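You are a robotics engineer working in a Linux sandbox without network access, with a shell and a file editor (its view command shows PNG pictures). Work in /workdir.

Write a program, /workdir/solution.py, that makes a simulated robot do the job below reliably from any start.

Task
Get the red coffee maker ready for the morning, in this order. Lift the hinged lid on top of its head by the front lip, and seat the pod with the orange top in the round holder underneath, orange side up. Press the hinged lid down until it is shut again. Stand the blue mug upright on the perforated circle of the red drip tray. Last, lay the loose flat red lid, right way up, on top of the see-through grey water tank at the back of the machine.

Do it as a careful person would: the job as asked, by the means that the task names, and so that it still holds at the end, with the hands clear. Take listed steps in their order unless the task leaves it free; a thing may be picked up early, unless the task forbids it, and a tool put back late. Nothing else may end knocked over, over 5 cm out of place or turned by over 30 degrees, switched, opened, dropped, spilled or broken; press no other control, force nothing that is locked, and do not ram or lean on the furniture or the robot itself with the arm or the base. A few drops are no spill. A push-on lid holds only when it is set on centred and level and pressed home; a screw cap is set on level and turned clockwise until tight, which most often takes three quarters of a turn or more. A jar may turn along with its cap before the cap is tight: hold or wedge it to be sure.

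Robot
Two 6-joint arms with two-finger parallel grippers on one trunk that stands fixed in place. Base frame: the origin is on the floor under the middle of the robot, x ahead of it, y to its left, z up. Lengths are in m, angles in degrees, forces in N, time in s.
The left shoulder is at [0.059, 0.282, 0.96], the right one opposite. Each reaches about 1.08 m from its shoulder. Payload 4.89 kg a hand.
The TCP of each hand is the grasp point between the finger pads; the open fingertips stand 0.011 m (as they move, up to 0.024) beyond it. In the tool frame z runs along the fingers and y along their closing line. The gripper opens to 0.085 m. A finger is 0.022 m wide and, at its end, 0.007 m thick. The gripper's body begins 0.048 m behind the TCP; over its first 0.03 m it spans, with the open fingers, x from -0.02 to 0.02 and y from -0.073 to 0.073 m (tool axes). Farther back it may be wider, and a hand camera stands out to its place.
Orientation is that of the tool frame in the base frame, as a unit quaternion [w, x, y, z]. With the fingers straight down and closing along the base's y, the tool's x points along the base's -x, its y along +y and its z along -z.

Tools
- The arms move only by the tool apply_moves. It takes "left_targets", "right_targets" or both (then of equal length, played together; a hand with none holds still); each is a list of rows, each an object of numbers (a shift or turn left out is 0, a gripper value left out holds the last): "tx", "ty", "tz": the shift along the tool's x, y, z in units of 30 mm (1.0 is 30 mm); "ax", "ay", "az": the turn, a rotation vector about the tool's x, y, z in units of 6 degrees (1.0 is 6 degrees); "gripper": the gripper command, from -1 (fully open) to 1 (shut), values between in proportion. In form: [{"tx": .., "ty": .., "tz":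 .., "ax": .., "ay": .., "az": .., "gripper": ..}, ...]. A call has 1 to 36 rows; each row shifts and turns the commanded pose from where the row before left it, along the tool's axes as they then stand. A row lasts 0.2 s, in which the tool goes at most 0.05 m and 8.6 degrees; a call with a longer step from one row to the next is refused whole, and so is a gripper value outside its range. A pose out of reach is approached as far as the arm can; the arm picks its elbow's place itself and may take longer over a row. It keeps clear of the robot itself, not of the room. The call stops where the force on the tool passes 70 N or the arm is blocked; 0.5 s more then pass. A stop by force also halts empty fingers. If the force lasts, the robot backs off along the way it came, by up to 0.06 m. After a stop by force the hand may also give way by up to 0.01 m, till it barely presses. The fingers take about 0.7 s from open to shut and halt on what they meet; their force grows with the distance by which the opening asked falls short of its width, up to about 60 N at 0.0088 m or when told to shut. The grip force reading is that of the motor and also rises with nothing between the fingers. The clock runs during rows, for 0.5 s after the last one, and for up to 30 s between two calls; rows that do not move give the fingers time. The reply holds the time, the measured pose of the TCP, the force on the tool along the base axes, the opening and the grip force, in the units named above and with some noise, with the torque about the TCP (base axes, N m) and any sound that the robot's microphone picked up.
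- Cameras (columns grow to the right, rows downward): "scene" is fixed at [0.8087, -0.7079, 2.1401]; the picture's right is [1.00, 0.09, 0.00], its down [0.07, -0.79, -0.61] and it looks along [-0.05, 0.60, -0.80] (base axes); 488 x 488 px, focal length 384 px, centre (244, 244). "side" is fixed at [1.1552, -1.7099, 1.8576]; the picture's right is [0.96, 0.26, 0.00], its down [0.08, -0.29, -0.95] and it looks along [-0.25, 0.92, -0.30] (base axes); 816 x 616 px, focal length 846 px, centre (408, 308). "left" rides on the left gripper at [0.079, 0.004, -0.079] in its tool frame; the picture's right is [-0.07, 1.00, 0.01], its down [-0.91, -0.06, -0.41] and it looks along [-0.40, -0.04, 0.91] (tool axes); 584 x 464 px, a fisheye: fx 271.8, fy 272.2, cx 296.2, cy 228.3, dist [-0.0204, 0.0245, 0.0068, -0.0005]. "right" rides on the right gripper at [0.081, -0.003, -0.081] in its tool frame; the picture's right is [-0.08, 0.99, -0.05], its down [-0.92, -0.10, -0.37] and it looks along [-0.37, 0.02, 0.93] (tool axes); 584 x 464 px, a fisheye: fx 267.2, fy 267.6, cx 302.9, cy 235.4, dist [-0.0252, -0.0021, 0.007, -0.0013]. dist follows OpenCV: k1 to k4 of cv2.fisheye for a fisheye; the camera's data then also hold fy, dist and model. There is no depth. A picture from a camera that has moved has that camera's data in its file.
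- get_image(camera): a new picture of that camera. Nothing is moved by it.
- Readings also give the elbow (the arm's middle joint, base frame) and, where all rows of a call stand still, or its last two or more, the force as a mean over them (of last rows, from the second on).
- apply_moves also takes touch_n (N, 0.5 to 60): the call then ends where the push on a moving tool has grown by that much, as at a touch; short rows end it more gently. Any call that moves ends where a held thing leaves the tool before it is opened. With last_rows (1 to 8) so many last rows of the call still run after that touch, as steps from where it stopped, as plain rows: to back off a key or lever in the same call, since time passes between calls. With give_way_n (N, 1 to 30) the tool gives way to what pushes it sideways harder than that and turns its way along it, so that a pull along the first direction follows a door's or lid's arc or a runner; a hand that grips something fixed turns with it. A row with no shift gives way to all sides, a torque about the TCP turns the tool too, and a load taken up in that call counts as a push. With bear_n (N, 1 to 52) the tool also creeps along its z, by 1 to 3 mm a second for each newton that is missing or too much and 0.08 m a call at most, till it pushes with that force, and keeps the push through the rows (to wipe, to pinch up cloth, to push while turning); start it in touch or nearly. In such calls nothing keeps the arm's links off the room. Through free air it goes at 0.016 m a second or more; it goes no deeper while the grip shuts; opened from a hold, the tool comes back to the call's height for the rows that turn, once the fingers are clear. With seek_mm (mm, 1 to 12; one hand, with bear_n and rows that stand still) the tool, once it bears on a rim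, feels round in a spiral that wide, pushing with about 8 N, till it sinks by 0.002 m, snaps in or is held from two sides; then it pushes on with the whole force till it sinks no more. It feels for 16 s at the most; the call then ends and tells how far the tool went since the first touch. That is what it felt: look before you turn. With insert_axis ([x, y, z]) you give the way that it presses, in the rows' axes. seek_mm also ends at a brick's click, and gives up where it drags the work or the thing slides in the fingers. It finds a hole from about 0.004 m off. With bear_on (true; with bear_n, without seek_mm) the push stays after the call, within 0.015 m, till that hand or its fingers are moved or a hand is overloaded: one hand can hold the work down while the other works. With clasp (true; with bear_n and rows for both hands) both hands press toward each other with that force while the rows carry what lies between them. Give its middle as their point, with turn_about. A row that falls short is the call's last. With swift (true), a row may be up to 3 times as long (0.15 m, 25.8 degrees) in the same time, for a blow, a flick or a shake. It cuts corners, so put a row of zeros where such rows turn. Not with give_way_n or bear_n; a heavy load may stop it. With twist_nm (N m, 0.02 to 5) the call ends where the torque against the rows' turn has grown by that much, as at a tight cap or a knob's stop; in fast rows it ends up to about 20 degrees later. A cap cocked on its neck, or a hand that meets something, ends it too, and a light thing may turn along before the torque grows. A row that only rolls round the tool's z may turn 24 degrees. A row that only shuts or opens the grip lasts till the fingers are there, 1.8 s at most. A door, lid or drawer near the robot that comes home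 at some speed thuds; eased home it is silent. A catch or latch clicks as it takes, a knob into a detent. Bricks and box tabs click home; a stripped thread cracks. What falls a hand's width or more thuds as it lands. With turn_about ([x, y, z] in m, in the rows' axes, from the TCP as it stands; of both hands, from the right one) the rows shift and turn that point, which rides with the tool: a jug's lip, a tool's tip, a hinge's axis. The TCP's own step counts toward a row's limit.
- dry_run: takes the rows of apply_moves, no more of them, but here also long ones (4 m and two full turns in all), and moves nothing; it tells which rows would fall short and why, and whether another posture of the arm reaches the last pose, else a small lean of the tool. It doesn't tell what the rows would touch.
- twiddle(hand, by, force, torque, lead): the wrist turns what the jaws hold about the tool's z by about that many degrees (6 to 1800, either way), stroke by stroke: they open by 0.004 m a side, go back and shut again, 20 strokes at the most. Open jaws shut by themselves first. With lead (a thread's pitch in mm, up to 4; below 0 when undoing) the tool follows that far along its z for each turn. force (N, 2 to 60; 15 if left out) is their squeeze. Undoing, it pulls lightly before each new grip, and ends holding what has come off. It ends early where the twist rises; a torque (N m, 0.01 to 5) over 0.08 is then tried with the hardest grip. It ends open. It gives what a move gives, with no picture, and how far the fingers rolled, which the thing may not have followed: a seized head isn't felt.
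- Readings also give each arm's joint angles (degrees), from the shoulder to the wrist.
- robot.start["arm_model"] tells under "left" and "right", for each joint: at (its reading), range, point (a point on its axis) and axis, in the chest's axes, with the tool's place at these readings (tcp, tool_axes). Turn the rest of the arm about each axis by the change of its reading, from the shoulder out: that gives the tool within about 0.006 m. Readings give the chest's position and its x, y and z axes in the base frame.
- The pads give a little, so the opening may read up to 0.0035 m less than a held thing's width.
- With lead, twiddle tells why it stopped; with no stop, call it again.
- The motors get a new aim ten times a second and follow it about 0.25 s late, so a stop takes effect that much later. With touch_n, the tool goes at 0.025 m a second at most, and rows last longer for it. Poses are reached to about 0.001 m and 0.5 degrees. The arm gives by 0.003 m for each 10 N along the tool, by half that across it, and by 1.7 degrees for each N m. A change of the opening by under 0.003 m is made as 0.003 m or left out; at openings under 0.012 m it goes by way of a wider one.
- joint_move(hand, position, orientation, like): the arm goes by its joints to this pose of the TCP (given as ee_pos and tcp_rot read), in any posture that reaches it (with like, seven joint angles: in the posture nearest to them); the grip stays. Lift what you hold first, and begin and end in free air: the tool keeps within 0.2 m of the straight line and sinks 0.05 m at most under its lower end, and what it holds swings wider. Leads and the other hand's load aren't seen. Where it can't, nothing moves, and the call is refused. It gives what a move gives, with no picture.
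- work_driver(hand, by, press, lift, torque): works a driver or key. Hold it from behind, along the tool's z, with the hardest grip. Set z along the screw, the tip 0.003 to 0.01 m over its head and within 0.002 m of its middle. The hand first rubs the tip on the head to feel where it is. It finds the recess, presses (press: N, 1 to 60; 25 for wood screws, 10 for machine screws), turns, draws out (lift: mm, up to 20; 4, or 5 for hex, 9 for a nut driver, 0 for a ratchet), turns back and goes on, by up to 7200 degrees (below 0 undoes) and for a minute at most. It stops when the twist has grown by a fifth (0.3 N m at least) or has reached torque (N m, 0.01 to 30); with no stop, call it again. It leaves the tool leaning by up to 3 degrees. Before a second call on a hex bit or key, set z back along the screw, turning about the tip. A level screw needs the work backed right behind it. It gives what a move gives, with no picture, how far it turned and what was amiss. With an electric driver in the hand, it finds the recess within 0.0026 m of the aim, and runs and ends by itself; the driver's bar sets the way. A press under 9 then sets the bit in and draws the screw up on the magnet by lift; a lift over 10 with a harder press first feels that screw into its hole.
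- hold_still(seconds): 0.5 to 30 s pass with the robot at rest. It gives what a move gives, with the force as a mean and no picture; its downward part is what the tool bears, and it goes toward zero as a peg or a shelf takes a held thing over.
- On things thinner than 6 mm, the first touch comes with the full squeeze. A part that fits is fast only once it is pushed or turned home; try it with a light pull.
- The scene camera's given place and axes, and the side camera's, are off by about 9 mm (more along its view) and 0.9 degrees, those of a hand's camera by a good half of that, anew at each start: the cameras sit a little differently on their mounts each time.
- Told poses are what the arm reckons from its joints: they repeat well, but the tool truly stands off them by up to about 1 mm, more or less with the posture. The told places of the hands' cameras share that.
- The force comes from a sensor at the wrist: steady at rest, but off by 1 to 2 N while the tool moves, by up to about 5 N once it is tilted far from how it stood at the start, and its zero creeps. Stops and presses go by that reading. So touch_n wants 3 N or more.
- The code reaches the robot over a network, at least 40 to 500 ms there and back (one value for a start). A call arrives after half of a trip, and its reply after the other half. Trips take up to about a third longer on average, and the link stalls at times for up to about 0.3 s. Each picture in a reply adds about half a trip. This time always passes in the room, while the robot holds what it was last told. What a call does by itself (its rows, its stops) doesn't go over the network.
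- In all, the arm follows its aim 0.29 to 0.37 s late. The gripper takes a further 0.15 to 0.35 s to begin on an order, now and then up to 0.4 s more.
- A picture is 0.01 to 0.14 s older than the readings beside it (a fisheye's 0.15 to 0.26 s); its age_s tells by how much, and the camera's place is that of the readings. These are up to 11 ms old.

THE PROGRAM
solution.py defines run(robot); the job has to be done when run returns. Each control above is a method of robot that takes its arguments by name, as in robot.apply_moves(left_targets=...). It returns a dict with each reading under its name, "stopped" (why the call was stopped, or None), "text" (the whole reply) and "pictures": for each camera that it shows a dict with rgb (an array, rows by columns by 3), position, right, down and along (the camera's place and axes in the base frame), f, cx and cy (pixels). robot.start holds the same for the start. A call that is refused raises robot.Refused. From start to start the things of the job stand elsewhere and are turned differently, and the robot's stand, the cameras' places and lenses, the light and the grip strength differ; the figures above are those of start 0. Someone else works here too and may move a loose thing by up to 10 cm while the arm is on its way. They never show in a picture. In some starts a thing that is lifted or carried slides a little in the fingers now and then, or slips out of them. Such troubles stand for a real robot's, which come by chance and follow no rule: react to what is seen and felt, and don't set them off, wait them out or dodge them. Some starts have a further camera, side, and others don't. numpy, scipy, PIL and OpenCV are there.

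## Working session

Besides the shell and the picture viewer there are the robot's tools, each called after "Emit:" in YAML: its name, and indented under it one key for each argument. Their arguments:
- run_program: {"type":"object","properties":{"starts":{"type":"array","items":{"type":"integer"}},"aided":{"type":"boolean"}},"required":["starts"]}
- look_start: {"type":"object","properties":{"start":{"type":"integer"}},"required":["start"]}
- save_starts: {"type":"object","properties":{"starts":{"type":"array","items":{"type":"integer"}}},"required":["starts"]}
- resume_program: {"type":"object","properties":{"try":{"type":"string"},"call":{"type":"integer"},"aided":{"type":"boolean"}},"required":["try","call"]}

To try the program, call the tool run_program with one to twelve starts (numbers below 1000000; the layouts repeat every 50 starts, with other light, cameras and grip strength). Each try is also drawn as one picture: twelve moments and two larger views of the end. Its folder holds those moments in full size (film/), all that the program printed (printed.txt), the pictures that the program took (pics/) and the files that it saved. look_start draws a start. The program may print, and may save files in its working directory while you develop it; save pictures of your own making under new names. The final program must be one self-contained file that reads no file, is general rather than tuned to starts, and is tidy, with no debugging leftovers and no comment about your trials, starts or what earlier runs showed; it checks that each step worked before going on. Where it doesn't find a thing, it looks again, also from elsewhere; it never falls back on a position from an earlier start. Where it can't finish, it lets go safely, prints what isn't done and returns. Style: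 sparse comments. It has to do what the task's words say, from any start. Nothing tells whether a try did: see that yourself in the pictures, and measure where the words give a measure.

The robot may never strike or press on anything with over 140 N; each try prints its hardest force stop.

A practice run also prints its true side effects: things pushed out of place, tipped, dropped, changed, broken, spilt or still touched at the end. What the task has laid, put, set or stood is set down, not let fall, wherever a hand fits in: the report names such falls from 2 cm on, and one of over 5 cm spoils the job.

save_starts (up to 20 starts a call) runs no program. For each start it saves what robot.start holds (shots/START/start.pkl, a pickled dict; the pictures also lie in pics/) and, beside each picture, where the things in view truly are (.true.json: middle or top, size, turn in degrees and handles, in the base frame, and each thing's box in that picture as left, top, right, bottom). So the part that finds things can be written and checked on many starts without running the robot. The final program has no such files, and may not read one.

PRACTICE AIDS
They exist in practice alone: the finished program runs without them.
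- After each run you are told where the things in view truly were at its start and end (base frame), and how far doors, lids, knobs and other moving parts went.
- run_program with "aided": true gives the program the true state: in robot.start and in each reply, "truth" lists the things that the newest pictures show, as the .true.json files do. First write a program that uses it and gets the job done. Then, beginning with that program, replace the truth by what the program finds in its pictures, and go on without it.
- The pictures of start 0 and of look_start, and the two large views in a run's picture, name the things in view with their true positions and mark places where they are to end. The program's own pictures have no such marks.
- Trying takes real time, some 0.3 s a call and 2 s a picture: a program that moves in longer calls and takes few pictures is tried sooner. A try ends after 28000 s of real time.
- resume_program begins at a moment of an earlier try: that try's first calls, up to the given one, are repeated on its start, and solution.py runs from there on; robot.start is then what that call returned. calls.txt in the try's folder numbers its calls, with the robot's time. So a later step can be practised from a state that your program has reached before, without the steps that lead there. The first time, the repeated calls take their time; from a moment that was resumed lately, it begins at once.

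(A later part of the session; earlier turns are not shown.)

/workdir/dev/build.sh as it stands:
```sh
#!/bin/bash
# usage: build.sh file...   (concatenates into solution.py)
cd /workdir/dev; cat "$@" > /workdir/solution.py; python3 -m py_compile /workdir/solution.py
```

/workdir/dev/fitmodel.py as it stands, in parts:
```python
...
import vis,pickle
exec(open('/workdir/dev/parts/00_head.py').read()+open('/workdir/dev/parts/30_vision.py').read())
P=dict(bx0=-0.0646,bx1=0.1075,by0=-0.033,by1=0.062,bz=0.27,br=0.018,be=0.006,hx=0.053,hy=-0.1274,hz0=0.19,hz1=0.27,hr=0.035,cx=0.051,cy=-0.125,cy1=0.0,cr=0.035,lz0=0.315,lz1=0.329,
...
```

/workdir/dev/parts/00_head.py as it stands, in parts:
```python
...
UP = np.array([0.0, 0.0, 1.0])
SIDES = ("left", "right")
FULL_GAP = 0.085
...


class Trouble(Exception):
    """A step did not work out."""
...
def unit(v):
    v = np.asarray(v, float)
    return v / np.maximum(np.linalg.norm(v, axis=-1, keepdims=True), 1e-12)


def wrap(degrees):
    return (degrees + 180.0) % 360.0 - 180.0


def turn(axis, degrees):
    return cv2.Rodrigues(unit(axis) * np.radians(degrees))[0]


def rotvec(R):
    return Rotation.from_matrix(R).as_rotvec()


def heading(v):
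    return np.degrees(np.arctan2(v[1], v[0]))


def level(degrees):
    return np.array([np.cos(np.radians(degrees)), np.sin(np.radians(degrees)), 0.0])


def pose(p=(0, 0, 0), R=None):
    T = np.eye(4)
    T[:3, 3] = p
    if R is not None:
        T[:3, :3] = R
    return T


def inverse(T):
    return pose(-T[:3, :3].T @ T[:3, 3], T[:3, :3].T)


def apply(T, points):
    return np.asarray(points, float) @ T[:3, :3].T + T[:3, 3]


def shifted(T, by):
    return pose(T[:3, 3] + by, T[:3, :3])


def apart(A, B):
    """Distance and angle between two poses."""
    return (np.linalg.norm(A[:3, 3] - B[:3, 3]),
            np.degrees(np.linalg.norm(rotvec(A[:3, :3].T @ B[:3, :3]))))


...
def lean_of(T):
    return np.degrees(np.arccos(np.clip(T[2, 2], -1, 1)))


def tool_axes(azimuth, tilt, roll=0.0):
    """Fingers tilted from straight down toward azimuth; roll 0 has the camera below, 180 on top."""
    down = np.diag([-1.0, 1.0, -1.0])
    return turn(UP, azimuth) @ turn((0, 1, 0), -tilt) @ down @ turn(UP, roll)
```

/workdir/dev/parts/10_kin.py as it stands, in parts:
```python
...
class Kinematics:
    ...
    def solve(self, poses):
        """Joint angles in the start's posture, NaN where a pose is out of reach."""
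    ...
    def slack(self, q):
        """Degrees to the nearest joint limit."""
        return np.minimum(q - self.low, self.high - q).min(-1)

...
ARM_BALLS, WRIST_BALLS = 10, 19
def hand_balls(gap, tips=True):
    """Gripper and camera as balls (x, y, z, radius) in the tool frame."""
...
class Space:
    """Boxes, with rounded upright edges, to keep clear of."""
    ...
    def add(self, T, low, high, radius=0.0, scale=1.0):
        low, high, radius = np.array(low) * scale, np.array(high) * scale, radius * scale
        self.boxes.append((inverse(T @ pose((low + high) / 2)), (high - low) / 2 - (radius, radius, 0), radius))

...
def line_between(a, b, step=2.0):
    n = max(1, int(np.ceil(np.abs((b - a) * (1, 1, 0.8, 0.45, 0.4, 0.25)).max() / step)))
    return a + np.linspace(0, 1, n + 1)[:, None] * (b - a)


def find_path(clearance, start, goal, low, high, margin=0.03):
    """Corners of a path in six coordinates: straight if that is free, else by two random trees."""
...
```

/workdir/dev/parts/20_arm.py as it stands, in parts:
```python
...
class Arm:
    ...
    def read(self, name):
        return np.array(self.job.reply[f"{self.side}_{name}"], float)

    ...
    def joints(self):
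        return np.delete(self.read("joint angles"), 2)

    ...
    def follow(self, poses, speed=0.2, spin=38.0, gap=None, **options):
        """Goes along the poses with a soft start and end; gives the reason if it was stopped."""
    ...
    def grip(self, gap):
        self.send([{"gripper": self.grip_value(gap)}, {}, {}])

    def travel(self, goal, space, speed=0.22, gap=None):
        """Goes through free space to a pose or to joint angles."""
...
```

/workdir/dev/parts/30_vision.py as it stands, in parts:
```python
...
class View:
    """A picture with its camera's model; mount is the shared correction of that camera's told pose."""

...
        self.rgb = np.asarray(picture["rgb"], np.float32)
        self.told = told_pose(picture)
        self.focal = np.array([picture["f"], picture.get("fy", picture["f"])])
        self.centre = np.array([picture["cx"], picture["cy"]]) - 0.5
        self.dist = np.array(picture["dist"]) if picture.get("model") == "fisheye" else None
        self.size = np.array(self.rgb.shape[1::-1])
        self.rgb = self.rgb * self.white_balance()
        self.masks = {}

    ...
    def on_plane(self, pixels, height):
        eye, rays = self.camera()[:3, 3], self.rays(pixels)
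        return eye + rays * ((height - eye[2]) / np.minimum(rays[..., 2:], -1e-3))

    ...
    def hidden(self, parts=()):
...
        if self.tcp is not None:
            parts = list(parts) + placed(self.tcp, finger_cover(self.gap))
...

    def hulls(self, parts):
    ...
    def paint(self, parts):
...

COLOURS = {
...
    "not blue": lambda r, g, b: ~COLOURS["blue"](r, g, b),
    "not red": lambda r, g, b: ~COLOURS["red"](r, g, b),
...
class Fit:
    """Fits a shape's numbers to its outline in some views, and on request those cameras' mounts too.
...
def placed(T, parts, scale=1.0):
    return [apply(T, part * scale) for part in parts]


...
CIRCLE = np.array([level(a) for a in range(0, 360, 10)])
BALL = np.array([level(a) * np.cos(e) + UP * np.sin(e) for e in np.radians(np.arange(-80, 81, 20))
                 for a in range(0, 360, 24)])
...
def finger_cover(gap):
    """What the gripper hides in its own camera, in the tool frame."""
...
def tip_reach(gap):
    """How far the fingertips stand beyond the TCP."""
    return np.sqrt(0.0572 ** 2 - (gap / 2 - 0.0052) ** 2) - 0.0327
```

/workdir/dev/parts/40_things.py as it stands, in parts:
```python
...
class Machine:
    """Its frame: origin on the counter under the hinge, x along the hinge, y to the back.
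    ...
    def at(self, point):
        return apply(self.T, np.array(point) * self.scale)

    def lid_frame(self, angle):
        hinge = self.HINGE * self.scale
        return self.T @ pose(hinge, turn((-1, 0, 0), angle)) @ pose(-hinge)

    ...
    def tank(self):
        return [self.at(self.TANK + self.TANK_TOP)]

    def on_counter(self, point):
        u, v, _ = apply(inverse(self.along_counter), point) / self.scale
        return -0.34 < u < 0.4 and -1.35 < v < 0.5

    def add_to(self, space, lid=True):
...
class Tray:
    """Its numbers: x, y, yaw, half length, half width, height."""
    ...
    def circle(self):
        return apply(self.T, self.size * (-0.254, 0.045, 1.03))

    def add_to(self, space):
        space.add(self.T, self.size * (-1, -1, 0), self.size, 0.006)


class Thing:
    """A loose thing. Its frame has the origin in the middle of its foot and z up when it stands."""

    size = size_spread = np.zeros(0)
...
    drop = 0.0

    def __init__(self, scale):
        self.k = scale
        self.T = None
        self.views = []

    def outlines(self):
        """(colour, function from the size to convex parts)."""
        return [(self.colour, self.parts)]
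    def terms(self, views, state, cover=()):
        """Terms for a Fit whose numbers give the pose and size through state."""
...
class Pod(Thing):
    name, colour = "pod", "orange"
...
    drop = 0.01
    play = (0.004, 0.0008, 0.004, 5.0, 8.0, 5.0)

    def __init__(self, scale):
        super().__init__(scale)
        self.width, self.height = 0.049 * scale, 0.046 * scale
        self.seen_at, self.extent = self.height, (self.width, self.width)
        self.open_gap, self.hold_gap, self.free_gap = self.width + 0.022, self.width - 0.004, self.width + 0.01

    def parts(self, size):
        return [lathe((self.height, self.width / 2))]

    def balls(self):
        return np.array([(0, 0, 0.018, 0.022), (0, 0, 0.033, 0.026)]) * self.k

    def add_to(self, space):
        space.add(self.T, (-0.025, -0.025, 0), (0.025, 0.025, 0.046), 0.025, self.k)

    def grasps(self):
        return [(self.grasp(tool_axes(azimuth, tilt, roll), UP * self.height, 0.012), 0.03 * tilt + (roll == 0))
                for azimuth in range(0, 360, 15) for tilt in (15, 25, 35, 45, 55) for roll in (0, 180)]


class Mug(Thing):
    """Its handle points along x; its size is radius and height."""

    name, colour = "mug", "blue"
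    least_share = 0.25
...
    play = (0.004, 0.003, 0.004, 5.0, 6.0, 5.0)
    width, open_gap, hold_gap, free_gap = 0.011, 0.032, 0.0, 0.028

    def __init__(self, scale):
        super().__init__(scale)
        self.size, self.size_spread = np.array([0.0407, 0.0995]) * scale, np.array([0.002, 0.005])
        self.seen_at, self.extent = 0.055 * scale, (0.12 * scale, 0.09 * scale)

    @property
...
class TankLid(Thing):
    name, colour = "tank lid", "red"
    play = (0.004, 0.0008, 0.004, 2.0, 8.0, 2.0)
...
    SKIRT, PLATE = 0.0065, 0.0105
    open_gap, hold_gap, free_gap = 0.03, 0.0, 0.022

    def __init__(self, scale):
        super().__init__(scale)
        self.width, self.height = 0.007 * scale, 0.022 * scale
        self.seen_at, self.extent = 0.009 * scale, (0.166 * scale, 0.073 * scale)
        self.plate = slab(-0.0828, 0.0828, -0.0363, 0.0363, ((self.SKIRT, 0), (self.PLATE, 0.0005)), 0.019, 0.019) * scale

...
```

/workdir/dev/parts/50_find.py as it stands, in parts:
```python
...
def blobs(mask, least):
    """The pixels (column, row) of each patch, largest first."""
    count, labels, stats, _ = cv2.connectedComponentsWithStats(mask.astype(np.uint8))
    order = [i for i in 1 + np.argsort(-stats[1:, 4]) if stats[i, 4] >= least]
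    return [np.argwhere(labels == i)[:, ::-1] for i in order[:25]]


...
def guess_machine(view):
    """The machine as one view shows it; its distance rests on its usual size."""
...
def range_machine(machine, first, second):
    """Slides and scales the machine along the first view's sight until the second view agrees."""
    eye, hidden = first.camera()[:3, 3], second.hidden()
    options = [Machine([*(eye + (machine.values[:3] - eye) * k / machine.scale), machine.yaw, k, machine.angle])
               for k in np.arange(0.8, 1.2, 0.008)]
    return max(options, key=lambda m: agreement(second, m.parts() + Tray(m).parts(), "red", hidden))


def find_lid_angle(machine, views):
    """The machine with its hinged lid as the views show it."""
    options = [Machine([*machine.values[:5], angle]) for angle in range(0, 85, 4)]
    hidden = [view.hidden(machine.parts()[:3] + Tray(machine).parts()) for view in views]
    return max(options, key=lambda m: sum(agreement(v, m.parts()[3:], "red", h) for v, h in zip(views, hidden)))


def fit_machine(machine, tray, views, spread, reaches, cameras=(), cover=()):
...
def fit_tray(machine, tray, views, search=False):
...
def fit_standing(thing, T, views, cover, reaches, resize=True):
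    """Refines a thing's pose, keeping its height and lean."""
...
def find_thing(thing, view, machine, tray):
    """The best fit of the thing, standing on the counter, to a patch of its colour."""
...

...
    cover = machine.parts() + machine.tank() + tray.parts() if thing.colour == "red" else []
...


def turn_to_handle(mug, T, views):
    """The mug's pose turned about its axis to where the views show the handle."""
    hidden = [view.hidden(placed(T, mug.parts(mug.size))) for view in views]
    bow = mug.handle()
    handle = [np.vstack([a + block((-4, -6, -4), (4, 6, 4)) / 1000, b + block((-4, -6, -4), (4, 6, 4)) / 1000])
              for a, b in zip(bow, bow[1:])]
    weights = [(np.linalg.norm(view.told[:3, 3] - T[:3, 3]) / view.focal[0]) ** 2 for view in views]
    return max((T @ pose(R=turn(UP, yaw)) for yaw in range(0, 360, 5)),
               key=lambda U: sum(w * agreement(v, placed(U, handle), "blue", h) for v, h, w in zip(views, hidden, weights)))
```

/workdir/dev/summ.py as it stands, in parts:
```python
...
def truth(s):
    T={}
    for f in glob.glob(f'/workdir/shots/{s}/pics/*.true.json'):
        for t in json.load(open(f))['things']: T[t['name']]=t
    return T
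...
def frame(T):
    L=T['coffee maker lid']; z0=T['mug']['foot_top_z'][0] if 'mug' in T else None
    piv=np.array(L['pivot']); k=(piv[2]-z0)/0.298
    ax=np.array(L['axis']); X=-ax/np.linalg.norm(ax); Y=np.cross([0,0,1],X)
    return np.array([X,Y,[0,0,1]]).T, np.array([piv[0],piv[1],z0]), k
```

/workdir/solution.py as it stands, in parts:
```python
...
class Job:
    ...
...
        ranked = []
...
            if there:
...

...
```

View /workdir/dev/m1.png

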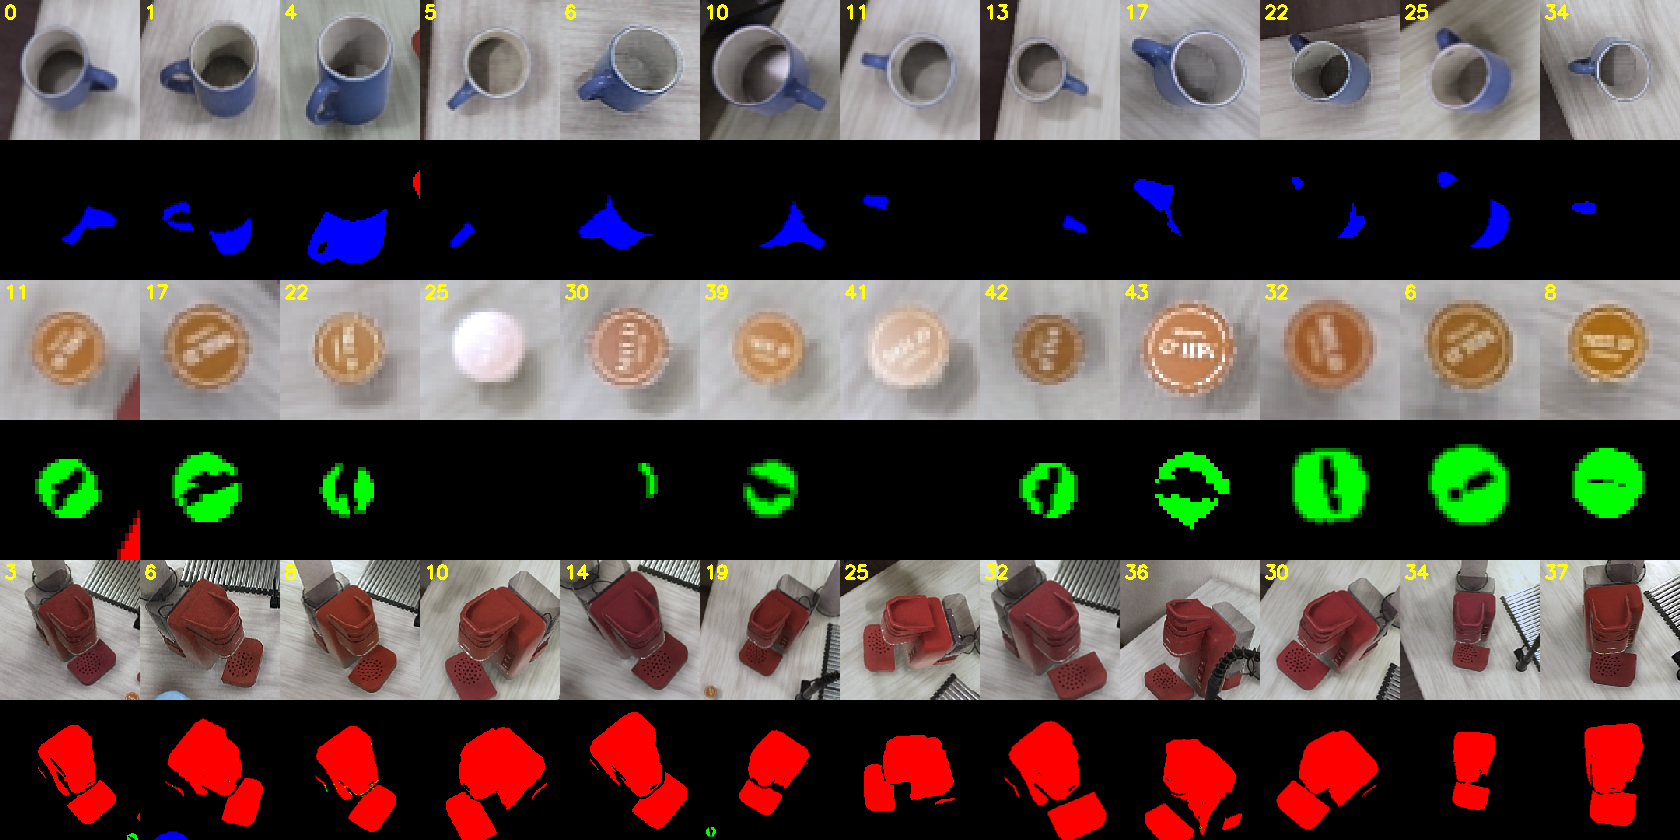

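```bash
cd /workdir/dev; python3 - <<'E'
s=open('parts/30_vision.py').read()
a=s.index('COLOURS = {'); b=s.index('    "not blue"')
s=s[:a]+'''COLOURS = {
    "red": lambda r, g, b: (r > 1.36 * g + 6) & (r > 1.12 * b) & (g - b < 0.27 * (r - b)),
    "orange": lambda r, g, b: ndimage.binary_closing(
        (r > 1.3 * b + 14) & (g - b > 0.24 * (r - b)) & (g - b < 0.78 * (r - b)), np.ones((7, 7))),
    "blue": lambda r, g, b: (b > 1.18 * r + 7) & (b > 1.08 * g + 2),
'''+s[b:]
s=s.replace('''    def __init__(self, name, picture, mount, tcp=None, gap=None):
        self.name, self.mount, self.tcp, self.gap = name, mount, tcp, gap
''','''    def __init__(self, name, picture, mount, tcp=None, gap=None, arms=()):
        self.name, self.mount, self.tcp, self.gap, self.arms = name, mount, tcp, gap, arms
''')
s=s.replace('''        """Where these parts or the camera's own fingers are in the way."""
        if self.tcp is not None:
            parts = list(parts) + placed(self.tcp, finger_cover(self.gap))
        return cv2.dilate(self.paint(parts), np.ones((5, 5), np.uint8)).astype(np.float32)
''','''        """Where these parts, the arms or the camera's own fingers are in the way."""
        if "arms" not in self.masks:
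            self.masks["arms"] = self.paint([ball[:3] + ball[3] * BALL for ball in self.arms
                                             if unit(apply(inverse(self.told), ball[:3]))[2] > 0.35])
        if self.tcp is not None:
            parts = list(parts) + placed(self.tcp, finger_cover(self.gap))
        return cv2.dilate(self.paint(parts) | self.masks["arms"], np.ones((5, 5), np.uint8)).astype(np.float32)
''')
open('parts/30_vision.py','w').write(s)
s=open('parts/50_find.py').read()
s=s.replace('''def turn_to_handle''','''def hints(thing, view, machine, tray):
    """Places on the counter where the view shows some of the thing's colour."""
    cover = machine.parts() + machine.tank() + tray.parts() if thing.colour == "red" else []
    mask = view.mask(thing.colour) * (cv2.dilate(view.hidden(cover), None, iterations=4) < 0.5)
    patches = [view.on_plane(pixels, machine.counter + thing.seen_at) for pixels in blobs(mask, 14)]
    return [p.mean(0) for p in patches if machine.on_counter(p.mean(0)) and np.ptp(p, axis=0).max() < 1.8 * thing.extent[0]]


def turn_to_handle''')
open('parts/50_find.py','w').write(s)
E
cat > parts/60_job.py <<'E'

# ---------------------------------------------------------------- the job

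def shortfall(value, wanted):
    """0 at or above the wanted value, rising to 1 at zero."""
    return np.clip(1 - value / wanted, 0, None) ** 2


def backed(T, distance):
    return T @ pose((0, 0, -distance))


class Job:
    def __init__(self, robot):
        self.robot = robot
        self.reply = dict(robot.start)
        self.mounts = {name: np.zeros(6) for name in ("scene", *SIDES)}
        self.arms = {side: Arm(side, self) for side in SIDES}
        self.machine = self.tray = self.main = None
        self.things = []

    def call(self, control, **arguments):
        try:
            reply = getattr(self.robot, control)(**arguments)
        except self.robot.Refused as refusal:
            raise Trouble(f"{control} was refused: {refusal}") from refusal
        self.reply.update(reply)
        return reply

    def space(self, without=None, lid=True):
        space = Space()
        chest = pose(self.reply["chest position"])
        space.add(chest, (-0.2, -0.6, -1.0), (0.2, 0.6, -0.14))
        space.add(chest, (-0.2, -0.1, -1.0), (0.1, 0.1, 0.75))
        if self.machine is not None:
            self.machine.add_to(space, lid)
            self.tray.add_to(space)
        for thing in self.things:
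            if thing is not without and thing.T is not None:
                thing.add_to(space)
        return space

    def park(self, arm):
        if np.abs(arm.joints[1:5] - REST[1:5]).max() > 3:
            options = np.array([(swing, *REST[1:]) for swing in (-10, -25, 5, -40)])
            clear = arm.clearance(options, self.space(), alone=True)
            arm.travel(options[np.argmax(np.minimum(clear, 0.06))], self.space())

    def nearest_arms(self, point):
        return sorted(self.arms.values(), key=lambda arm: np.linalg.norm(arm.kin.base - point))

    # ------------------------------------------------------------ looking

    def picture(self, name):
        picture = self.call("get_image", camera=name)["pictures"][name]
        balls = []
        for arm in self.arms.values():
            centres, radii = arm.kin.balls(arm.joints, hand_balls(arm.gap))
            balls += list(np.column_stack([centres[0], radii + 0.005])[:ARM_BALLS + 3 if arm.side == name else None])
        arm = self.arms.get(name)
        return View(name, picture, self.mounts[name], arm and arm.tcp, arm and arm.gap, balls)

    def viewpoint(self, arm, target, azimuth, elevation, distance, margin=0.035, unlike=()):
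        """(cost, joint angles) for the reachable view of the target that is nearest to the wanted one."""
        wanted = level(azimuth) * np.cos(np.radians(elevation)) + UP * np.sin(np.radians(elevation))
        rolls = np.array([pose(R=turn(UP, roll) @ turn((1, 0, 0), -11)) for roll in range(0, 360, 30)]) @ inverse(arm.eye)
        poses, costs = [], []
        for a in azimuth + np.array([0, -15, 15, -32, 32, -55, 55]):
            for e in np.clip(elevation + np.array([0, -12, 12, -26]), 0, 85):
                R = tool_axes(a + 180, 90 - e)
                for factor in (1.0, 0.85, 1.25, 1.6):
                    poses.append(pose(target - R[:, 2] * distance * factor, R) @ rolls)
                    costs += [np.linalg.norm(R[:, 2] + wanted) * 3 + abs(np.log(factor)) * 4] * len(rolls)
        poses = np.vstack(poses)
        clear, q = arm.rate(poses, self.space(), hand_balls(FULL_GAP))
        costs = costs + np.abs(q - arm.joints).max(1) / 150 + shortfall(arm.kin.slack(q), 12)
        for view in unlike:
            costs += np.clip(poses[:, :3, 0] @ view.tcp[:3, 0], 0, 1) * 1.2
        costs[clear < margin] = np.inf
        return costs.min(), q[np.argmin(costs)]

    def look(self, arm, target, azimuth, elevation, distance, **options):
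        """A picture of the target from about that direction, or None if the arm can't get there."""
        cost, q = self.viewpoint(arm, target, azimuth, elevation, distance, **options)
        if not np.isfinite(cost):
            return None
        self.park(arm.other)
        arm.travel(q, self.space(), gap=FULL_GAP)
        return self.picture(arm.side)

    def look_from_base(self, target, elevation, distance, swing=0.0, arms=None, **options):
        for arm in arms or self.nearest_arms(target):
            view = self.look(arm, target, heading(arm.kin.base - target) + swing, elevation, distance, **options)
            if view is not None:
                return view
        return None

    def first_sight(self):
        for name in ("scene", "side", *SIDES):
            if name in self.robot.start["pictures"]:
                view = self.picture(name)
                machine = guess_machine(view)
                if machine is not None:
                    return machine, view
        raise Trouble("no camera shows the coffee maker")

    def survey(self):
        """Measures the machine and the tray, and with them how the cameras truly sit."""
        self.machine, first = self.first_sight()
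        self.tray = Tray(self.machine)
        middle = (0.02, -0.02, 0.17)
        self.main = arm = self.nearest_arms(self.machine.at(middle))[0]
        views = [first, self.look_from_base(self.machine.at(middle), 35, 0.52, margin=0.09)]
        if views[1] is None:
            raise Trouble("no hand can get a view of the coffee maker")
        self.machine = range_machine(self.machine, *views)
        self.machine = find_lid_angle(self.machine, views)
        loose = [0.03, 0.03, 0.03, 8.0, 0.04, 5.0]
        self.machine, _ = fit_machine(self.machine, Tray(self.machine), views, loose, (20, 15, 11, 8, 6, 5))
        self.tray = Tray(self.machine)
        target = self.machine.at(middle)
        for hand, swing, elevation, distance in ((arm, -20, 15, 0.36), (arm, 5, 58, 0.38), (arm, 50, 25, 0.36),
                                                 (arm.other, -15, 35, 0.4), (arm.other, 15, 15, 0.4)):
            unlike = [view for view in views if view.name == hand.side][-2:]
            view = self.look_from_base(target, elevation, distance, swing, [hand], unlike=unlike)
            views += [view] if view is not None else []
        self.machine = find_lid_angle(self.machine, views)
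        for reaches in ((16, 12, 9, 7, 5), (5, 4, 3, 2.5, 2.5)):
            self.machine, fit = fit_machine(self.machine, self.tray, views, loose, reaches, list(self.mounts))
            self.tray, _ = fit_tray(self.machine, Tray(self.machine), views, search=True)
        self.note("survey", fit)
        if fit.share < 0.4:
            raise Trouble("the pictures don't fit the coffee maker's shape")
        self.things = self.pod, self.mug, self.tank_lid = [kind(self.machine.scale) for kind in (Pod, Mug, TankLid)]
        for thing in self.things:
            fits = [fit for view in views if (fit := find_thing(thing, view, self.machine, self.tray))]
            if fits:
                thing.T = max(fits, key=lambda fit: fit.count).T

    def recheck_machine(self, views, cover=(), lid_moved=False):
        """It stands loose, so its place is measured anew."""
        if lid_moved:
            self.machine = find_lid_angle(self.machine, views)
        for reaches, spread in (((7, 5, 3, 2.5), 0.001), ((35, 25, 18, 12, 8, 5, 3, 2.5), 0.02)):
            spreads = [spread, spread, 1e-5, 400 * spread, 1e-5, 4.0]
            machine, fit = fit_machine(self.machine, self.tray, views, spreads, reaches, cover=cover)
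            if fit.share > 0.45:
                self.machine = machine
                self.note("recheck", fit)
                return
        self.note("recheck failed", fit)

    def check_lid(self):
        """The hinged lid's angle."""
        target = self.machine.at((0, -0.04, 0.28))
        view = self.look(self.main, target, self.machine.yaw - 155, 12, 0.3)
        self.recheck_machine([self.picture("scene"), view or self.picture(self.main.side)], lid_moved=True)
        return self.machine.angle

    def likely_places(self, thing):
        for name in ("scene", *SIDES):
            view = self.picture(name)
            fit = find_thing(thing, view, self.machine, self.tray)
            if fit:
                yield fit.T[:3, 3]
            if name == "scene" and thing.T is not None:
                yield thing.T[:3, 3]
            yield from hints(thing, view, self.machine, self.tray)[:2]
        for v in (-0.35, -0.65, -0.95, -0.1, 0.2):
            yield apply(self.machine.along_counter, np.array([-0.12, v, 0]) * self.machine.scale)

    def locate(self, thing):
        """Finds the thing on the counter and measures it from close by."""
        for tries, place in enumerate(self.likely_places(thing)):
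            swing = (0, 35, -35)[tries % 3]
            for _ in range(2):
                target = np.array([*place[:2], self.machine.counter + thing.seen_at])
                view = self.look_from_base(target, 48, 0.29, swing)
                fit = view and find_thing(thing, view, self.machine, self.tray)
                if not fit:
                    break
                thing.T, moved, place = fit.T, np.linalg.norm((fit.T[:3, 3] - place)[:2]), fit.T[:3, 3]
                if moved < 0.08:
                    break
            if fit:
                if thing is self.mug:
                    views = [view, self.look_from_base(target, 25, 0.27, swing + 40, [self.arms[view.name]]) or view]
                    fit = fit_standing(thing, fit.T, views, [], (9, 6, 4, 3, 2.5))
                    thing.size = fit.size
                    thing.T = turn_to_handle(thing, fit.T, views + [self.picture("scene")])
                self.note("located", fit, thing)
                return
        thing.T = None
        raise Trouble(f"the {thing.name} is nowhere to be seen")

    # ------------------------------------------------------------ the hinged lid

    def plan_sweep(self, point, contact, gap, rolls, angles, pitches):
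        """Tool poses that keep a point of the fingers on a point of the lid while it turns.

        The tool comes in from the front left and is pitched about the hinge's direction;
        pitches holds (first, last, cost) options. contact gives the finger point from the tool's axes.
        """
        m, arm, best = self.machine, self.main, (np.inf, None)
        space, hand = self.space(lid=False), hand_balls(gap, tips=False)
        lid = Space()
        lid.add(np.eye(4), (-0.049, -0.124, 0.297), (0.049, 0.0, 0.345), 0.025, m.scale)
        frames = [m.lid_frame(angle) for angle in angles]
        for azimuth in range(20, 101, 10):
            for roll in rolls:
                R = tool_axes(azimuth, 90, roll)
                for first, last, cost in pitches:
                    poses = [pose(apply(F, point * m.scale), m.T[:3, :3] @ turn((-1, 0, 0), pitch) @ R) @ pose(-contact(R))
                             for F, pitch in zip(frames, np.linspace(first, last, len(angles)))]
                    clear, q = arm.rate([backed(poses[0], 0.05), *poses, backed(poses[-1], 0.05)], space, hand)
                    if clear.min() < 0.004 or np.abs(np.diff(q, axis=0)).max() > 45:
                        continue
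                    off_lid = min((lid.distance(apply(inverse(F) @ T, hand[:5, :3])) - hand[:5, 3]).min()
                                  for F, T in zip(frames, poses))
                    cost += abs(azimuth - 70) / 30 + 2 * shortfall(arm.kin.slack(q).min(), 12)
                    cost += 2 * shortfall(min(off_lid, clear.min()), 0.02)
                    if off_lid > 0.004 and cost < best[0]:
                        best = cost, poses, (azimuth, roll, first, last, off_lid, clear.min())
        if best[1] is None:
            raise Trouble("the hinged lid is out of reach")
        self.note("sweep", best[2])
        return best[1]

    def sweep_lid(self, poses, gap, limit):
        arm = self.main
        arm.travel(backed(poses[0], 0.05), self.space(), gap=gap)
        blocked = arm.follow(poses[:1], 0.025, touch_n=4)
        self.note("in", blocked, arm.force)
        if not blocked:
            blocked = arm.follow(poses[1:], 0.025, touch_n=limit)
        self.note("swept", blocked, arm.force)
        return blocked

    def open_lid(self):
        """Hooks a finger under the front of the lid to lift it, then raises it from below by the fingertips."""
        arm, fork, limit = self.main, 0.03, 10
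        angle = self.machine.angle
        for _ in range(6):
            if angle > 69:
                return
            self.park(arm.other)
            if angle < 25:
                def under_bar(R):
                    lift = Machine.BAR_RADIUS * self.machine.scale + 0.003 - fork / 2
                    return np.array([0, lift * np.sign(R[2, 1]), tip_reach(fork) - (0.0105 - 0.011 * abs(R[1, 0])) / R[1, 2]])

                pitches = [(angle + 43, last, (80 - last) / 25) for last in (80, 70, 62)]
                poses = self.plan_sweep(Machine.BAR, under_bar, fork, (-90, 90), np.linspace(angle, 42, 9), pitches)
                self.sweep_lid(poses, fork, limit)
                limit = min(2 * limit, 55)
            else:
                def on_tips(R):
                    return np.array([0.009 * R[1, 0] / max(abs(R[1, 0]), 0.2), -0.002 * np.sign(R[2, 1]), tip_reach(0)])

                pitches = [(pitch, pitch, abs(pitch - 10) / 20) for pitch in (10, 0, -10)]
                poses = self.plan_sweep(Machine.OVERHANG, on_tips, 0, (-90, 90), np.linspace(angle - 4, 76, 9), pitches)
                self.sweep_lid(poses, 0, 8)
            arm.follow([backed(arm.tcp, 0.05)], 0.06)
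            angle = self.check_lid()
        raise Trouble("the hinged lid does not open")

    def shut_lid(self):
        """Leads the lid down with the side of the shut fingers and presses it home."""
        def on_side(R):
            return np.array([-np.sign(R[2, 0]) * (0.011 + Machine.BAR_RADIUS * self.machine.scale), 0, tip_reach(0) - 0.015])

        arm, angle = self.main, self.machine.angle
        for press in (8, 16, 30, 50):
            self.park(arm.other)
            top = angle + 7
            pitches = [(max(top + lead, 5), 5, (20 - lead) / 25) for lead in (15, 0, -15, -30, -42)]
            poses = self.plan_sweep(Machine.BAR, on_side, 0, (0, 180), np.linspace(top, 5, 14), pitches)
            if not self.sweep_lid(poses, 0, max(press, 10)):
                home = self.machine.at(Machine.BAR) - apply(self.machine.lid_frame(5), Machine.BAR * self.machine.scale)
                stopped = arm.follow([shifted(poses[-1], home), shifted(poses[-1], home - UP * (0.002 + 0.00025 * press))],
                                     0.01, touch_n=press)
                self.note("pressed", stopped, arm.force, arm.tcp[2, 3] - poses[-1][2, 3] - home[2])
            arm.follow([shifted(arm.tcp, UP * 0.012), backed(shifted(arm.tcp, UP * 0.015), 0.05)], 0.06)
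            angle = self.check_lid()
            if angle < 1.5:
                return
        raise Trouble("the hinged lid does not stay shut")

E
cat > parts/70_carry.py <<'E'
    # ------------------------------------------------------------ carrying

    def load_of(self, thing, held):
        balls = thing.balls()
        return np.column_stack([apply(held, balls[:, :3]), balls[:, 3]])

    def carry_path(self, arm, thing, held, start, end):
        """Tool poses that take the held thing from start to end, low over the counter for as long as may be."""
        space, grasp = self.space(without=thing), inverse(held)
        hand = np.vstack([hand_balls(thing.width), self.load_of(thing, held)])

        def coordinates(T):
            return np.concatenate([T[:3, 3] * 100, np.degrees(rotvec(T[:3, :3] @ end[:3, :3].T))])

        def tool_poses(line):
            T = np.tile(np.eye(4), (len(line), 1, 1))
            T[:, :3, 3] = line[:, :3] / 100
            T[:, :3, :3] = Rotation.from_rotvec(line[:, 3:], degrees=True).as_matrix() @ end[:3, :3]
            return T @ grasp

        def clearance(line):
            return arm.rate(tool_poses(line), space, hand)[0]

        first, last = coordinates(start), coordinates(end)
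        if clearance(np.array([first, last])).min() < -0.004:
            return None
        stops = [first, last]
        if end[2, 3] - start[2, 3] > 0.1:
            outward = unit((arm.kin.base - end[:3, 3]) * (1, 1, 0))
            for distance in (11, 16, 22):
                high = last + np.concatenate([outward * distance, np.zeros(3)])
                low = np.concatenate([high[:2], first[2:3], high[3:]])
                if clearance(line_between(low, high)).min() > 0.028:
                    stops = [first, low, high, last]
                    break
        lower = np.min(stops, 0) - (15, 15, 0, 0, 0, 25)
        upper = np.max(stops, 0) + (15, 15, 18, 0, 0, 25)
        corners = [first]
        for a, b in zip(stops, stops[1:]):
            path = find_path(clearance, a, b, lower, upper, 0.025)
            if path is None:
                return None
            corners += path[1:]
        return list(tool_poses(np.vstack([line_between(a, b)[1:] for a, b in zip(corners, corners[1:])])))

    def grasp_options(self, thing, source, goals, rise):
        """(cost, arm, grasp, index of the goal) for each way to take the thing and set it down, best first."""
        space, options = self.space(without=thing), []
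        grasps, costs = map(np.array, zip(*thing.grasps()))

        def rate(arm, poses, gap, height):
            stages = np.stack([poses, poses @ pose((0, 0, -HOVER)), pose(UP * height) @ poses], 1)
            usable = np.flatnonzero(~np.isnan(arm.kin.solve(stages)[:, 0]).reshape(-1, 3).any(1))
            clear, q = arm.rate(stages[usable], space, hand_balls(gap, tips=False))
            clear, q = clear.reshape(-1, 3).min(1), q.reshape(-1, 3, 6)
            cost = 3 * shortfall(clear, 0.02) + 3 * shortfall(arm.kin.slack(q).min(1), 14)
            good = (clear > 0.003) & (np.ptp(q, axis=1).max(1) < 50)
            return usable[good], cost[good], q[good, 0]

        for arm in self.arms.values():
            picks, pick_cost, pick_q = rate(arm, source @ grasps, thing.open_gap, LIFT)
            ends, end_cost, end_q = rate(arm, (goals[None] @ grasps[picks, None]).reshape(-1, 4, 4), thing.free_gap, rise)
            for end, cost, q in zip(ends, end_cost, end_q):
                i, goal = divmod(end, len(goals))
                swing = np.abs(q - pick_q[i]).max()
                if swing < 170:
                    options.append((costs[picks[i]] + pick_cost[i] + cost + swing / 90, arm, grasps[picks[i]], goal))
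        return sorted(options, key=lambda option: option[0])

    def plan_transfer(self, thing, source, goals, rise):
        options = self.grasp_options(thing, source, np.array(goals), rise)
        for option in options[:3] + options[3::max(len(options) // 12, 1)][:6]:
            _, arm, grasp, goal = option
            if self.carry_path(arm, thing, inverse(grasp), shifted(source, UP * LIFT), shifted(goals[goal], UP * rise)):
                return option
        return None

    def plan_stopover(self, thing, goals, rise):
        """A free spot on the counter from which the thing can be taken to its goal, and the way there."""
        m, space, spots = self.machine, self.space(without=thing), []
        for u in (-0.2, -0.12, -0.04):
            for v in (-0.3, -0.4, -0.5):
                place = apply(m.along_counter, np.array([u, v, 0]) * m.scale)
                if space.distance(place + UP * 0.03, skip_floor=True) > thing.extent[0] / 2 + 0.025:
                    spots += [pose(place, turn(UP, yaw)) for yaw in thing.stopover_yaws]
        ranked = []
        for spot in spots:
            onward = self.grasp_options(thing, spot, np.array(goals), rise)[:1]
            alike = [spot @ pose(R=turn(UP, yaw)) for yaw in thing.symmetry]
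            there = onward and self.grasp_options(thing, thing.T, np.array(alike), LIFT)[:1]
            if there:
                ranked.append((2 * onward[0][0] + there[0][0], alike))
        for _, alike in sorted(ranked, key=lambda entry: entry[0])[:8]:
            plan = self.plan_transfer(thing, thing.T, alike, LIFT)
            if plan and self.plan_transfer(thing, alike[0], goals, rise):
                return plan, alike[plan[3]]
        return None, None

    def pick(self, arm, thing, grasp):
        """Takes and lifts the thing; gives its pose in the tool frame."""
        self.park(arm.other)
        arm.travel(backed(thing.T @ grasp, HOVER), self.space(), gap=thing.open_gap)
        hover = arm.tcp
        fit = fit_standing(thing, thing.T, [self.picture(arm.side)], [], (22, 15, 10, 6, 4, 3), resize=False)
        self.note("hover", fit, apart(fit.T, thing.T))
        if fit.share < thing.least_share or apart(fit.T, thing.T)[0] > 0.012:
            raise Trouble(f"the {thing.name} is no longer where it was")
        thing.T = fit.T if thing is self.tank_lid else pose(fit.T[:3, 3], thing.T[:3, :3])
        self.note("pick", thing)
        arm.follow([backed(thing.T @ grasp, 0.04)], 0.1)
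        stopped = arm.follow([thing.T @ grasp], 0.025, touch_n=4)
        self.note("down", stopped, arm.force, apart(arm.tcp, thing.T @ grasp))
        if apart(arm.tcp, thing.T @ grasp)[0] > 0.005:
            arm.follow([hover], 0.08)
            raise Trouble(f"the fingers met something on the way to the {thing.name}")
        held = inverse(arm.tcp) @ thing.T
        arm.grip(thing.hold_gap)
        self.note("gripped", arm.gap, arm.read("gripper_force"), arm.force)
        arm.follow([shifted(arm.tcp, UP * LIFT)], 0.06)
        return self.check_hold(arm, thing, held)[0]

    def check_hold(self, arm, thing, held):
        """The thing's pose in the tool frame as a new picture shows it, and that picture."""
        view, tcp = self.picture(arm.side), arm.tcp
        pinch = pose((0, 0, tip_reach(thing.width) - 0.01))

        def state(v):
            return tcp @ pinch @ pose(v[:3], cv2.Rodrigues(np.radians(v[3:]))[0]) @ inverse(pinch) @ held, thing.size

        fit = Fit(thing.terms([view], state), np.zeros(6), thing.play, (25, 18, 12, 8, 5, 4, 3))
        self.note("hold", fit, fit.values, arm.gap, arm.read("gripper_force"), arm.force, (thing, state(fit.values)[0]))
        if fit.share < 0.6 * thing.least_share or arm.gap < 0.001:
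            arm.grip(thing.open_gap)
            arm.follow([backed(arm.tcp, 0.03)], 0.06)
            raise Trouble(f"the {thing.name} is not in the hand")
        return inverse(tcp) @ state(fit.values)[0], view

    def lower(self, arm, thing, goal, held, rise):
        """Lowers the thing until it bears; gives how far above its goal that was."""
        arm.follow([shifted(goal, UP * rise) @ inverse(held)], 0.06)
        stopped = arm.follow([shifted(goal, UP * (thing.drop + 0.004)) @ inverse(held)], 0.02, touch_n=4)
        if not stopped:
            stopped = arm.follow([shifted(goal, UP * (thing.drop - 0.003)) @ inverse(held)], 0.005, touch_n=3)
        thing.T = arm.tcp @ held
        self.note("lowered", stopped, arm.force, thing.T[:3, 3] - goal[:3, 3], thing)
        return thing.T[2, 3] - goal[2, 3]

    def release(self, arm, thing):
        arm.grip(thing.free_gap)
        arm.follow([backed(arm.tcp, HOVER)], 0.06)

    def transfer(self, thing, goal_now, rise):
        """Takes the thing from the counter to goal_now(view), by way of a stopover if no single grasp serves."""
        for _ in range(3):
            self.locate(thing)
            turns = [pose(R=turn(UP, yaw)) for yaw in thing.yaws]
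            goals = [goal_now(None) @ T for T in turns]
            plan, stopover = self.plan_transfer(thing, thing.T, goals, rise), None
            if plan is None:
                plan, stopover = self.plan_stopover(thing, goals, rise)
            if plan is None:
                raise Trouble(f"no grasp takes the {thing.name} to its place")
            cost, arm, grasp, chosen = plan
            self.note("plan", thing.name, cost, arm.side, stopover is not None, 180 - lean_of(grasp), grasp[2, 0] > 0)
            held = self.pick(arm, thing, grasp)
            goal, height = (goals[chosen], rise) if stopover is None else (stopover, LIFT)
            path = self.carry_path(arm, thing, held, arm.tcp @ held, shifted(goal, UP * height))
            if path is None:
                self.lower(arm, thing, thing.T, held, LIFT)
                self.release(arm, thing)
                raise Trouble(f"there is no free way for the {thing.name}")
            stopped = arm.follow(path, 0.15, 30)
            self.note("carried", stopped)
            held, view = self.check_hold(arm, thing, held)
            if stopover is None:
                thing.T = arm.tcp @ held
                goal = goal_now(view) @ turns[chosen]
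            self.lower(arm, thing, goal, held, height)
            self.release(arm, thing)
            if stopover is None:
                return arm
        raise Trouble(f"the {thing.name} can't be brought within reach")

    def pod_goal(self, view):
        if view is not None:
            self.recheck_machine([view], placed(self.pod.T, self.pod.parts(None)))
        return pose(self.machine.at(Machine.HOLDER), self.machine.T[:3, :3])

    def mug_goal(self, view):
        return pose(self.tray.circle(), self.machine.T[:3, :3])

    def tank_goal(self, view):
        return pose(self.machine.at(Machine.TANK_TOP - UP * TankLid.SKIRT), self.machine.T[:3, :3])

    def work(self):
        self.survey()
        self.open_lid()
        self.transfer(self.pod, self.pod_goal, 0.055)
        self.check_lid()
        self.shut_lid()
        self.transfer(self.mug, self.mug_goal, 0.014)
        self.transfer(self.tank_lid, self.tank_goal, 0.025)
        self.look_from_base(self.machine.at(Machine.TANK_TOP), 20, 0.22, -20)
        for arm in self.arms.values():
            self.park(arm)

E
python3 - <<'E'
s=open('parts/00_head.py').read()
s=s.replace('FULL_GAP = 0.085\n','FULL_GAP = 0.085\nREST = np.array([-10.0, -25.0, 75.0, 50.0, 90.0, 0.0])\nHOVER, LIFT = 0.06, 0.04\n')
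open('parts/00_head.py','w').write(s)
s=open('parts/40_things.py').read()
s=s.replace('    yaws = range(0, 360, 15)\n    least_share = 0.6\n','    least_share = 0.55\n    drop = 0.0\n')
s=s.replace('''    name, colour = "pod", "orange"
''','''    name, colour = "pod", "orange"
    yaws = symmetry = range(0, 360, 15)
    stopover_yaws = (0,)
    drop = 0.01
''')
s=s.replace('''    least_share = 0.25
''','''    least_share = 0.25
    yaws, symmetry, stopover_yaws = range(-195, 16, 10), (0,), range(0, 360, 60)
''')
s=s.replace('''    yaws = (0, 180)
''','''    yaws = symmetry = (0, 180)
    stopover_yaws = range(0, 180, 15)
''')
open('parts/40_things.py','w').write(s)
s=open('parts/70_carry.py').read()
s=s.replace('''                if space.distance(place + UP * 0.03, skip_floor=True) > thing.extent[0] / 2 + 0.025:
''','''                around = place + np.vstack([CIRCLE * r * (thing.extent[0] / 2 + 0.01) for r in (0.3, 0.65, 1.0)])
                if space.distance(around + UP * 0.025).min() > 0.024:
''')
open('parts/70_carry.py','w').write(s)
E
cat > x_dbg.py <<'E'

import pickle, time, traceback
np.set_printoptions(precision=4,suppress=True,linewidth=200)
NAMES={'pod':'mild coffee pod','mug':'mug','tank lid':'water tank lid'}
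class DJob(Job):
    def __init__(self,robot):
        self.truth={}; self.shots=[]; self.ncall=0; self.logf=open('log.txt','w'); self.take(robot.start); self.events=[]
        super().__init__(robot)
    def take(self,r):
        t=r.get('truth') or []
        if isinstance(t,dict): t=t.get('things',[])
        seen=set()
        for x in t:
            if x['name'] in seen: continue
            if x['name']=='mug' and 'mug' in self.truth and np.abs(np.sort(x['size'])-np.sort(self.mugsize)).max()>0.0015 and x['tilt']==0 and np.linalg.norm(np.array(x['centre'])-self.truth['mug']['centre'])>0.1: continue
            if x['name']=='mug' and 'mug' not in self.truth: self.mugsize=x['size']
            seen.add(x['name']); self.truth[x['name']]=x
    def call(self,control,**kw):
        self.ncall+=1
        r=super().call(control,**kw); self.take(r)
        for l in r['text'].split('\n'):
            if any(w in l for w in ('sound','click','thud','heard')): self.note('SOUND',l)
        if r.get('stopped') and 'as much as was asked' not in r['stopped']: self.note('STOP',r['stopped'])
        return r
    def picture(self,name):
        v=super().picture(name); v.index=len(self.shots)
        self.shots.append(dict(name=name,picture=self.reply['pictures'][name],tcp=v.tcp,gap=v.gap,arms=v.arms,truth=dict(self.truth),call=self.ncall,
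            machine=None if self.machine is None else self.machine.values,tray=None if self.tray is None else self.tray.values,things=[(t.T,t.size) for t in self.things]))
        return v
    def err(self,th,T):
        t=self.truth.get(NAMES[th.name])
        if t is None or T is None: return f'{th.name} at {np.round(T[:3,3],3)} lean {lean_of(T):.0f} {th.size}' if T is not None else ''
        c=apply(T,(0.02*th.k if th.name=='mug' else 0,0,th.height/2)); dy=wrap(heading(T[:,0])-t['yaw'])
        return f"{th.name} err {np.round((c-t['centre'])*1000,1)} yaw {0 if th.name=='pod' else wrap(2*dy)/2 if th.name!='mug' else dy:.1f} lean {lean_of(T):.1f}/{t['tilt']}"+(f" size {np.round((th.size*(2,1)-t['size'][1:])*1000,1)}" if th.name=='mug' else '')
    def note(self,what,*a):
        out=[]
        for x in a:
            if isinstance(x,Fit): out.append(f'fit {x.share:.2f}/{x.count}')
            elif isinstance(x,Thing): out.append(self.err(x,x.T))
            elif isinstance(x,tuple) and len(x) and isinstance(x[0],Thing): out.append(self.err(*x))
            elif isinstance(x,str): out.append('TOUCH' if 'as much as was asked' in x else x[:160])
            elif x is None or isinstance(x,(bool,np.bool_)): out.append(str(x))
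            else: out.append(' '.join(str(np.round(np.array(x,float),4)).split()))
        if what in ('survey','recheck','recheck failed'):
            m=self.machine; L=self.truth.get('coffee maker lid')
            out.append(f'angle {m.angle:.1f}')
            if L: out.append(f"/{L['now']} err {np.round((m.at(m.HINGE)-L['pivot'])*1000,1)} yaw {wrap(m.yaw-heading(-np.array(L['axis']))):.1f}")
            elif what!='survey': out.append(f'moved {np.round((m.values-self.m0)[[0,1,3]]*(1000,1000,1),1)}')
            if what=='survey':
                self.m0=m.values
                if L: out.append(f"z0 {(m.counter-self.truth['mug']['foot_top_z'][0])*1000:.1f} circle {np.round((self.tray.circle()-self.truth['drip tray']['top'])*1000,1)}")
                else: out.append(str(m.values))
        print(f"[{self.ncall} p{len(self.shots)-1} {self.reply['t']:.0f}s]",what,*out,file=self.logf,flush=True)

def run(robot):
    job=DJob(robot)
    try:
        job.work()
    except Exception:
        print(traceback.format_exc()[-700:]); job.note('CRASH',traceback.format_exc().strip().split('\n')[-1])
    pickle.dump(dict(shots=job.shots,mounts=job.mounts),open('shots.pkl','wb'))
E
./build.sh parts/*.py x_dbg.py
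```

```text
(no output)
```

Emit:
run_program:
  starts: [13]
  aided: true

```text
start 13: the program ran to its end; ended at 222 s after 85 calls; force stops 0; side effects: none; picture: runs/006_start13/film.png
truly, at the start (base frame, m): coffee maker lid middle [0.846, 0.225, 1.206], turned to -0.0 degrees (shut 0.0, open 80.0); mild coffee pod middle [0.729, -0.071, 0.914], turned -84.0 degrees; mug middle [0.657, -0.492, 0.938], turned -13.0 degrees; drip tray top [0.828, 0.177, 0.925], turned -12.0 degrees; water tank lid middle [0.868, -0.141, 0.903], turned 68.0 degrees; coffee maker water tank middle [0.929, 0.361, 1.053], turned -24.0 degrees
truly, at the end (base frame, m): coffee maker lid middle [0.846, 0.225, 1.207], turned to 0.2 degrees (shut 0.0, open 80.0); mild coffee pod middle [0.837, 0.21, 1.166], turned -80.0 degrees; mug middle [0.847, 0.172, 0.972], turned -11.0 degrees; drip tray top [0.828, 0.177, 0.925], turned -12.0 degrees; water tank lid middle [0.868, -0.141, 0.903], turned 68.0 degrees; coffee maker water tank middle [0.929, 0.361, 1.053], turned -24.0 degrees; mug middle [0.936, -0.403, 0.936], turned 151.0 degrees; tap lever middle [1.046, 0.094, 0.951], turned to 0.0 degrees (shut 0.0, open 55.0); coffee maker drip tray middle [0.848, 0.17, 0.908], turned -12.0 degrees; coffee maker power button middle [0.925, 0.217, 0.982], slid to -0.0 (shut 0.0, open 0.002); six ounce brew button middle [0.925, 0.217, 1.019], slid to -0.0 (shut 0.0, open 0.002); eight ounce brew button middle [0.925, 0.217, 1.051], slid to -0.0 (shut 0.0, open 0.002); tumbler middle [1.153, -0.378, 0.939], turned -39.0 degrees; teaspoon middle [1.05, -0.489, 0.898], turned 103.0 degrees; tap spout middle [1.148, 0.042, 1.225], turned to 0.0 degrees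 (shut 0.0, open -60.0); pod coffee maker middle [0.892, 0.276, 1.037], turned -24.0 degrees
truly, parts that move: coffee maker lid turns from 0 (shut) to 80 (open) degrees: -0 at the start, -0 to 75.5 on the way, 0.2 at the end; eight ounce brew button slides from 0 (shut) to 2 (open) mm: -0 at the start, -0 to -0 on the way, -0 at the end; six ounce brew button slides from 0 (shut) to 2 (open) mm: -0 at the start, -0 to -0 on the way, -0 at the end; coffee maker power button slides from 0 (shut) to 2 (open) mm: -0 at the start, -0 to -0 on the way, -0 at the end; tap spout turns from 0 (shut) to -60 (open) degrees: 0 at the start, 0 to 0 on the way, 0 at the end; tap lever turns from 0 (shut) to 55 (open) degrees: 0 at the start, 0 to 0 on the way, 0 at the end
Traceback (most recent call last):
  File "solution.py", line 1553, in run
    job.work()
    ~~~~~~~~^^
  File "solution.py", line 1491, in work
    self.transfer(self.tank_lid, self.tank_goal, 0.025)
    ~~~~~~~~~~~~~^^^^^^^^^^^^^^^^^^^^^^^^^^^^^^^^^^^^^^
  File "solution.py", line 1454, in transfer
    held = self.pick(arm, thing, grasp)
  File "solution.py", line 1396, in pick
    raise Trouble(f"the {thing.name} is no longer where it was")
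<run_path>.Trouble: the tank lid is no longer where it was
```

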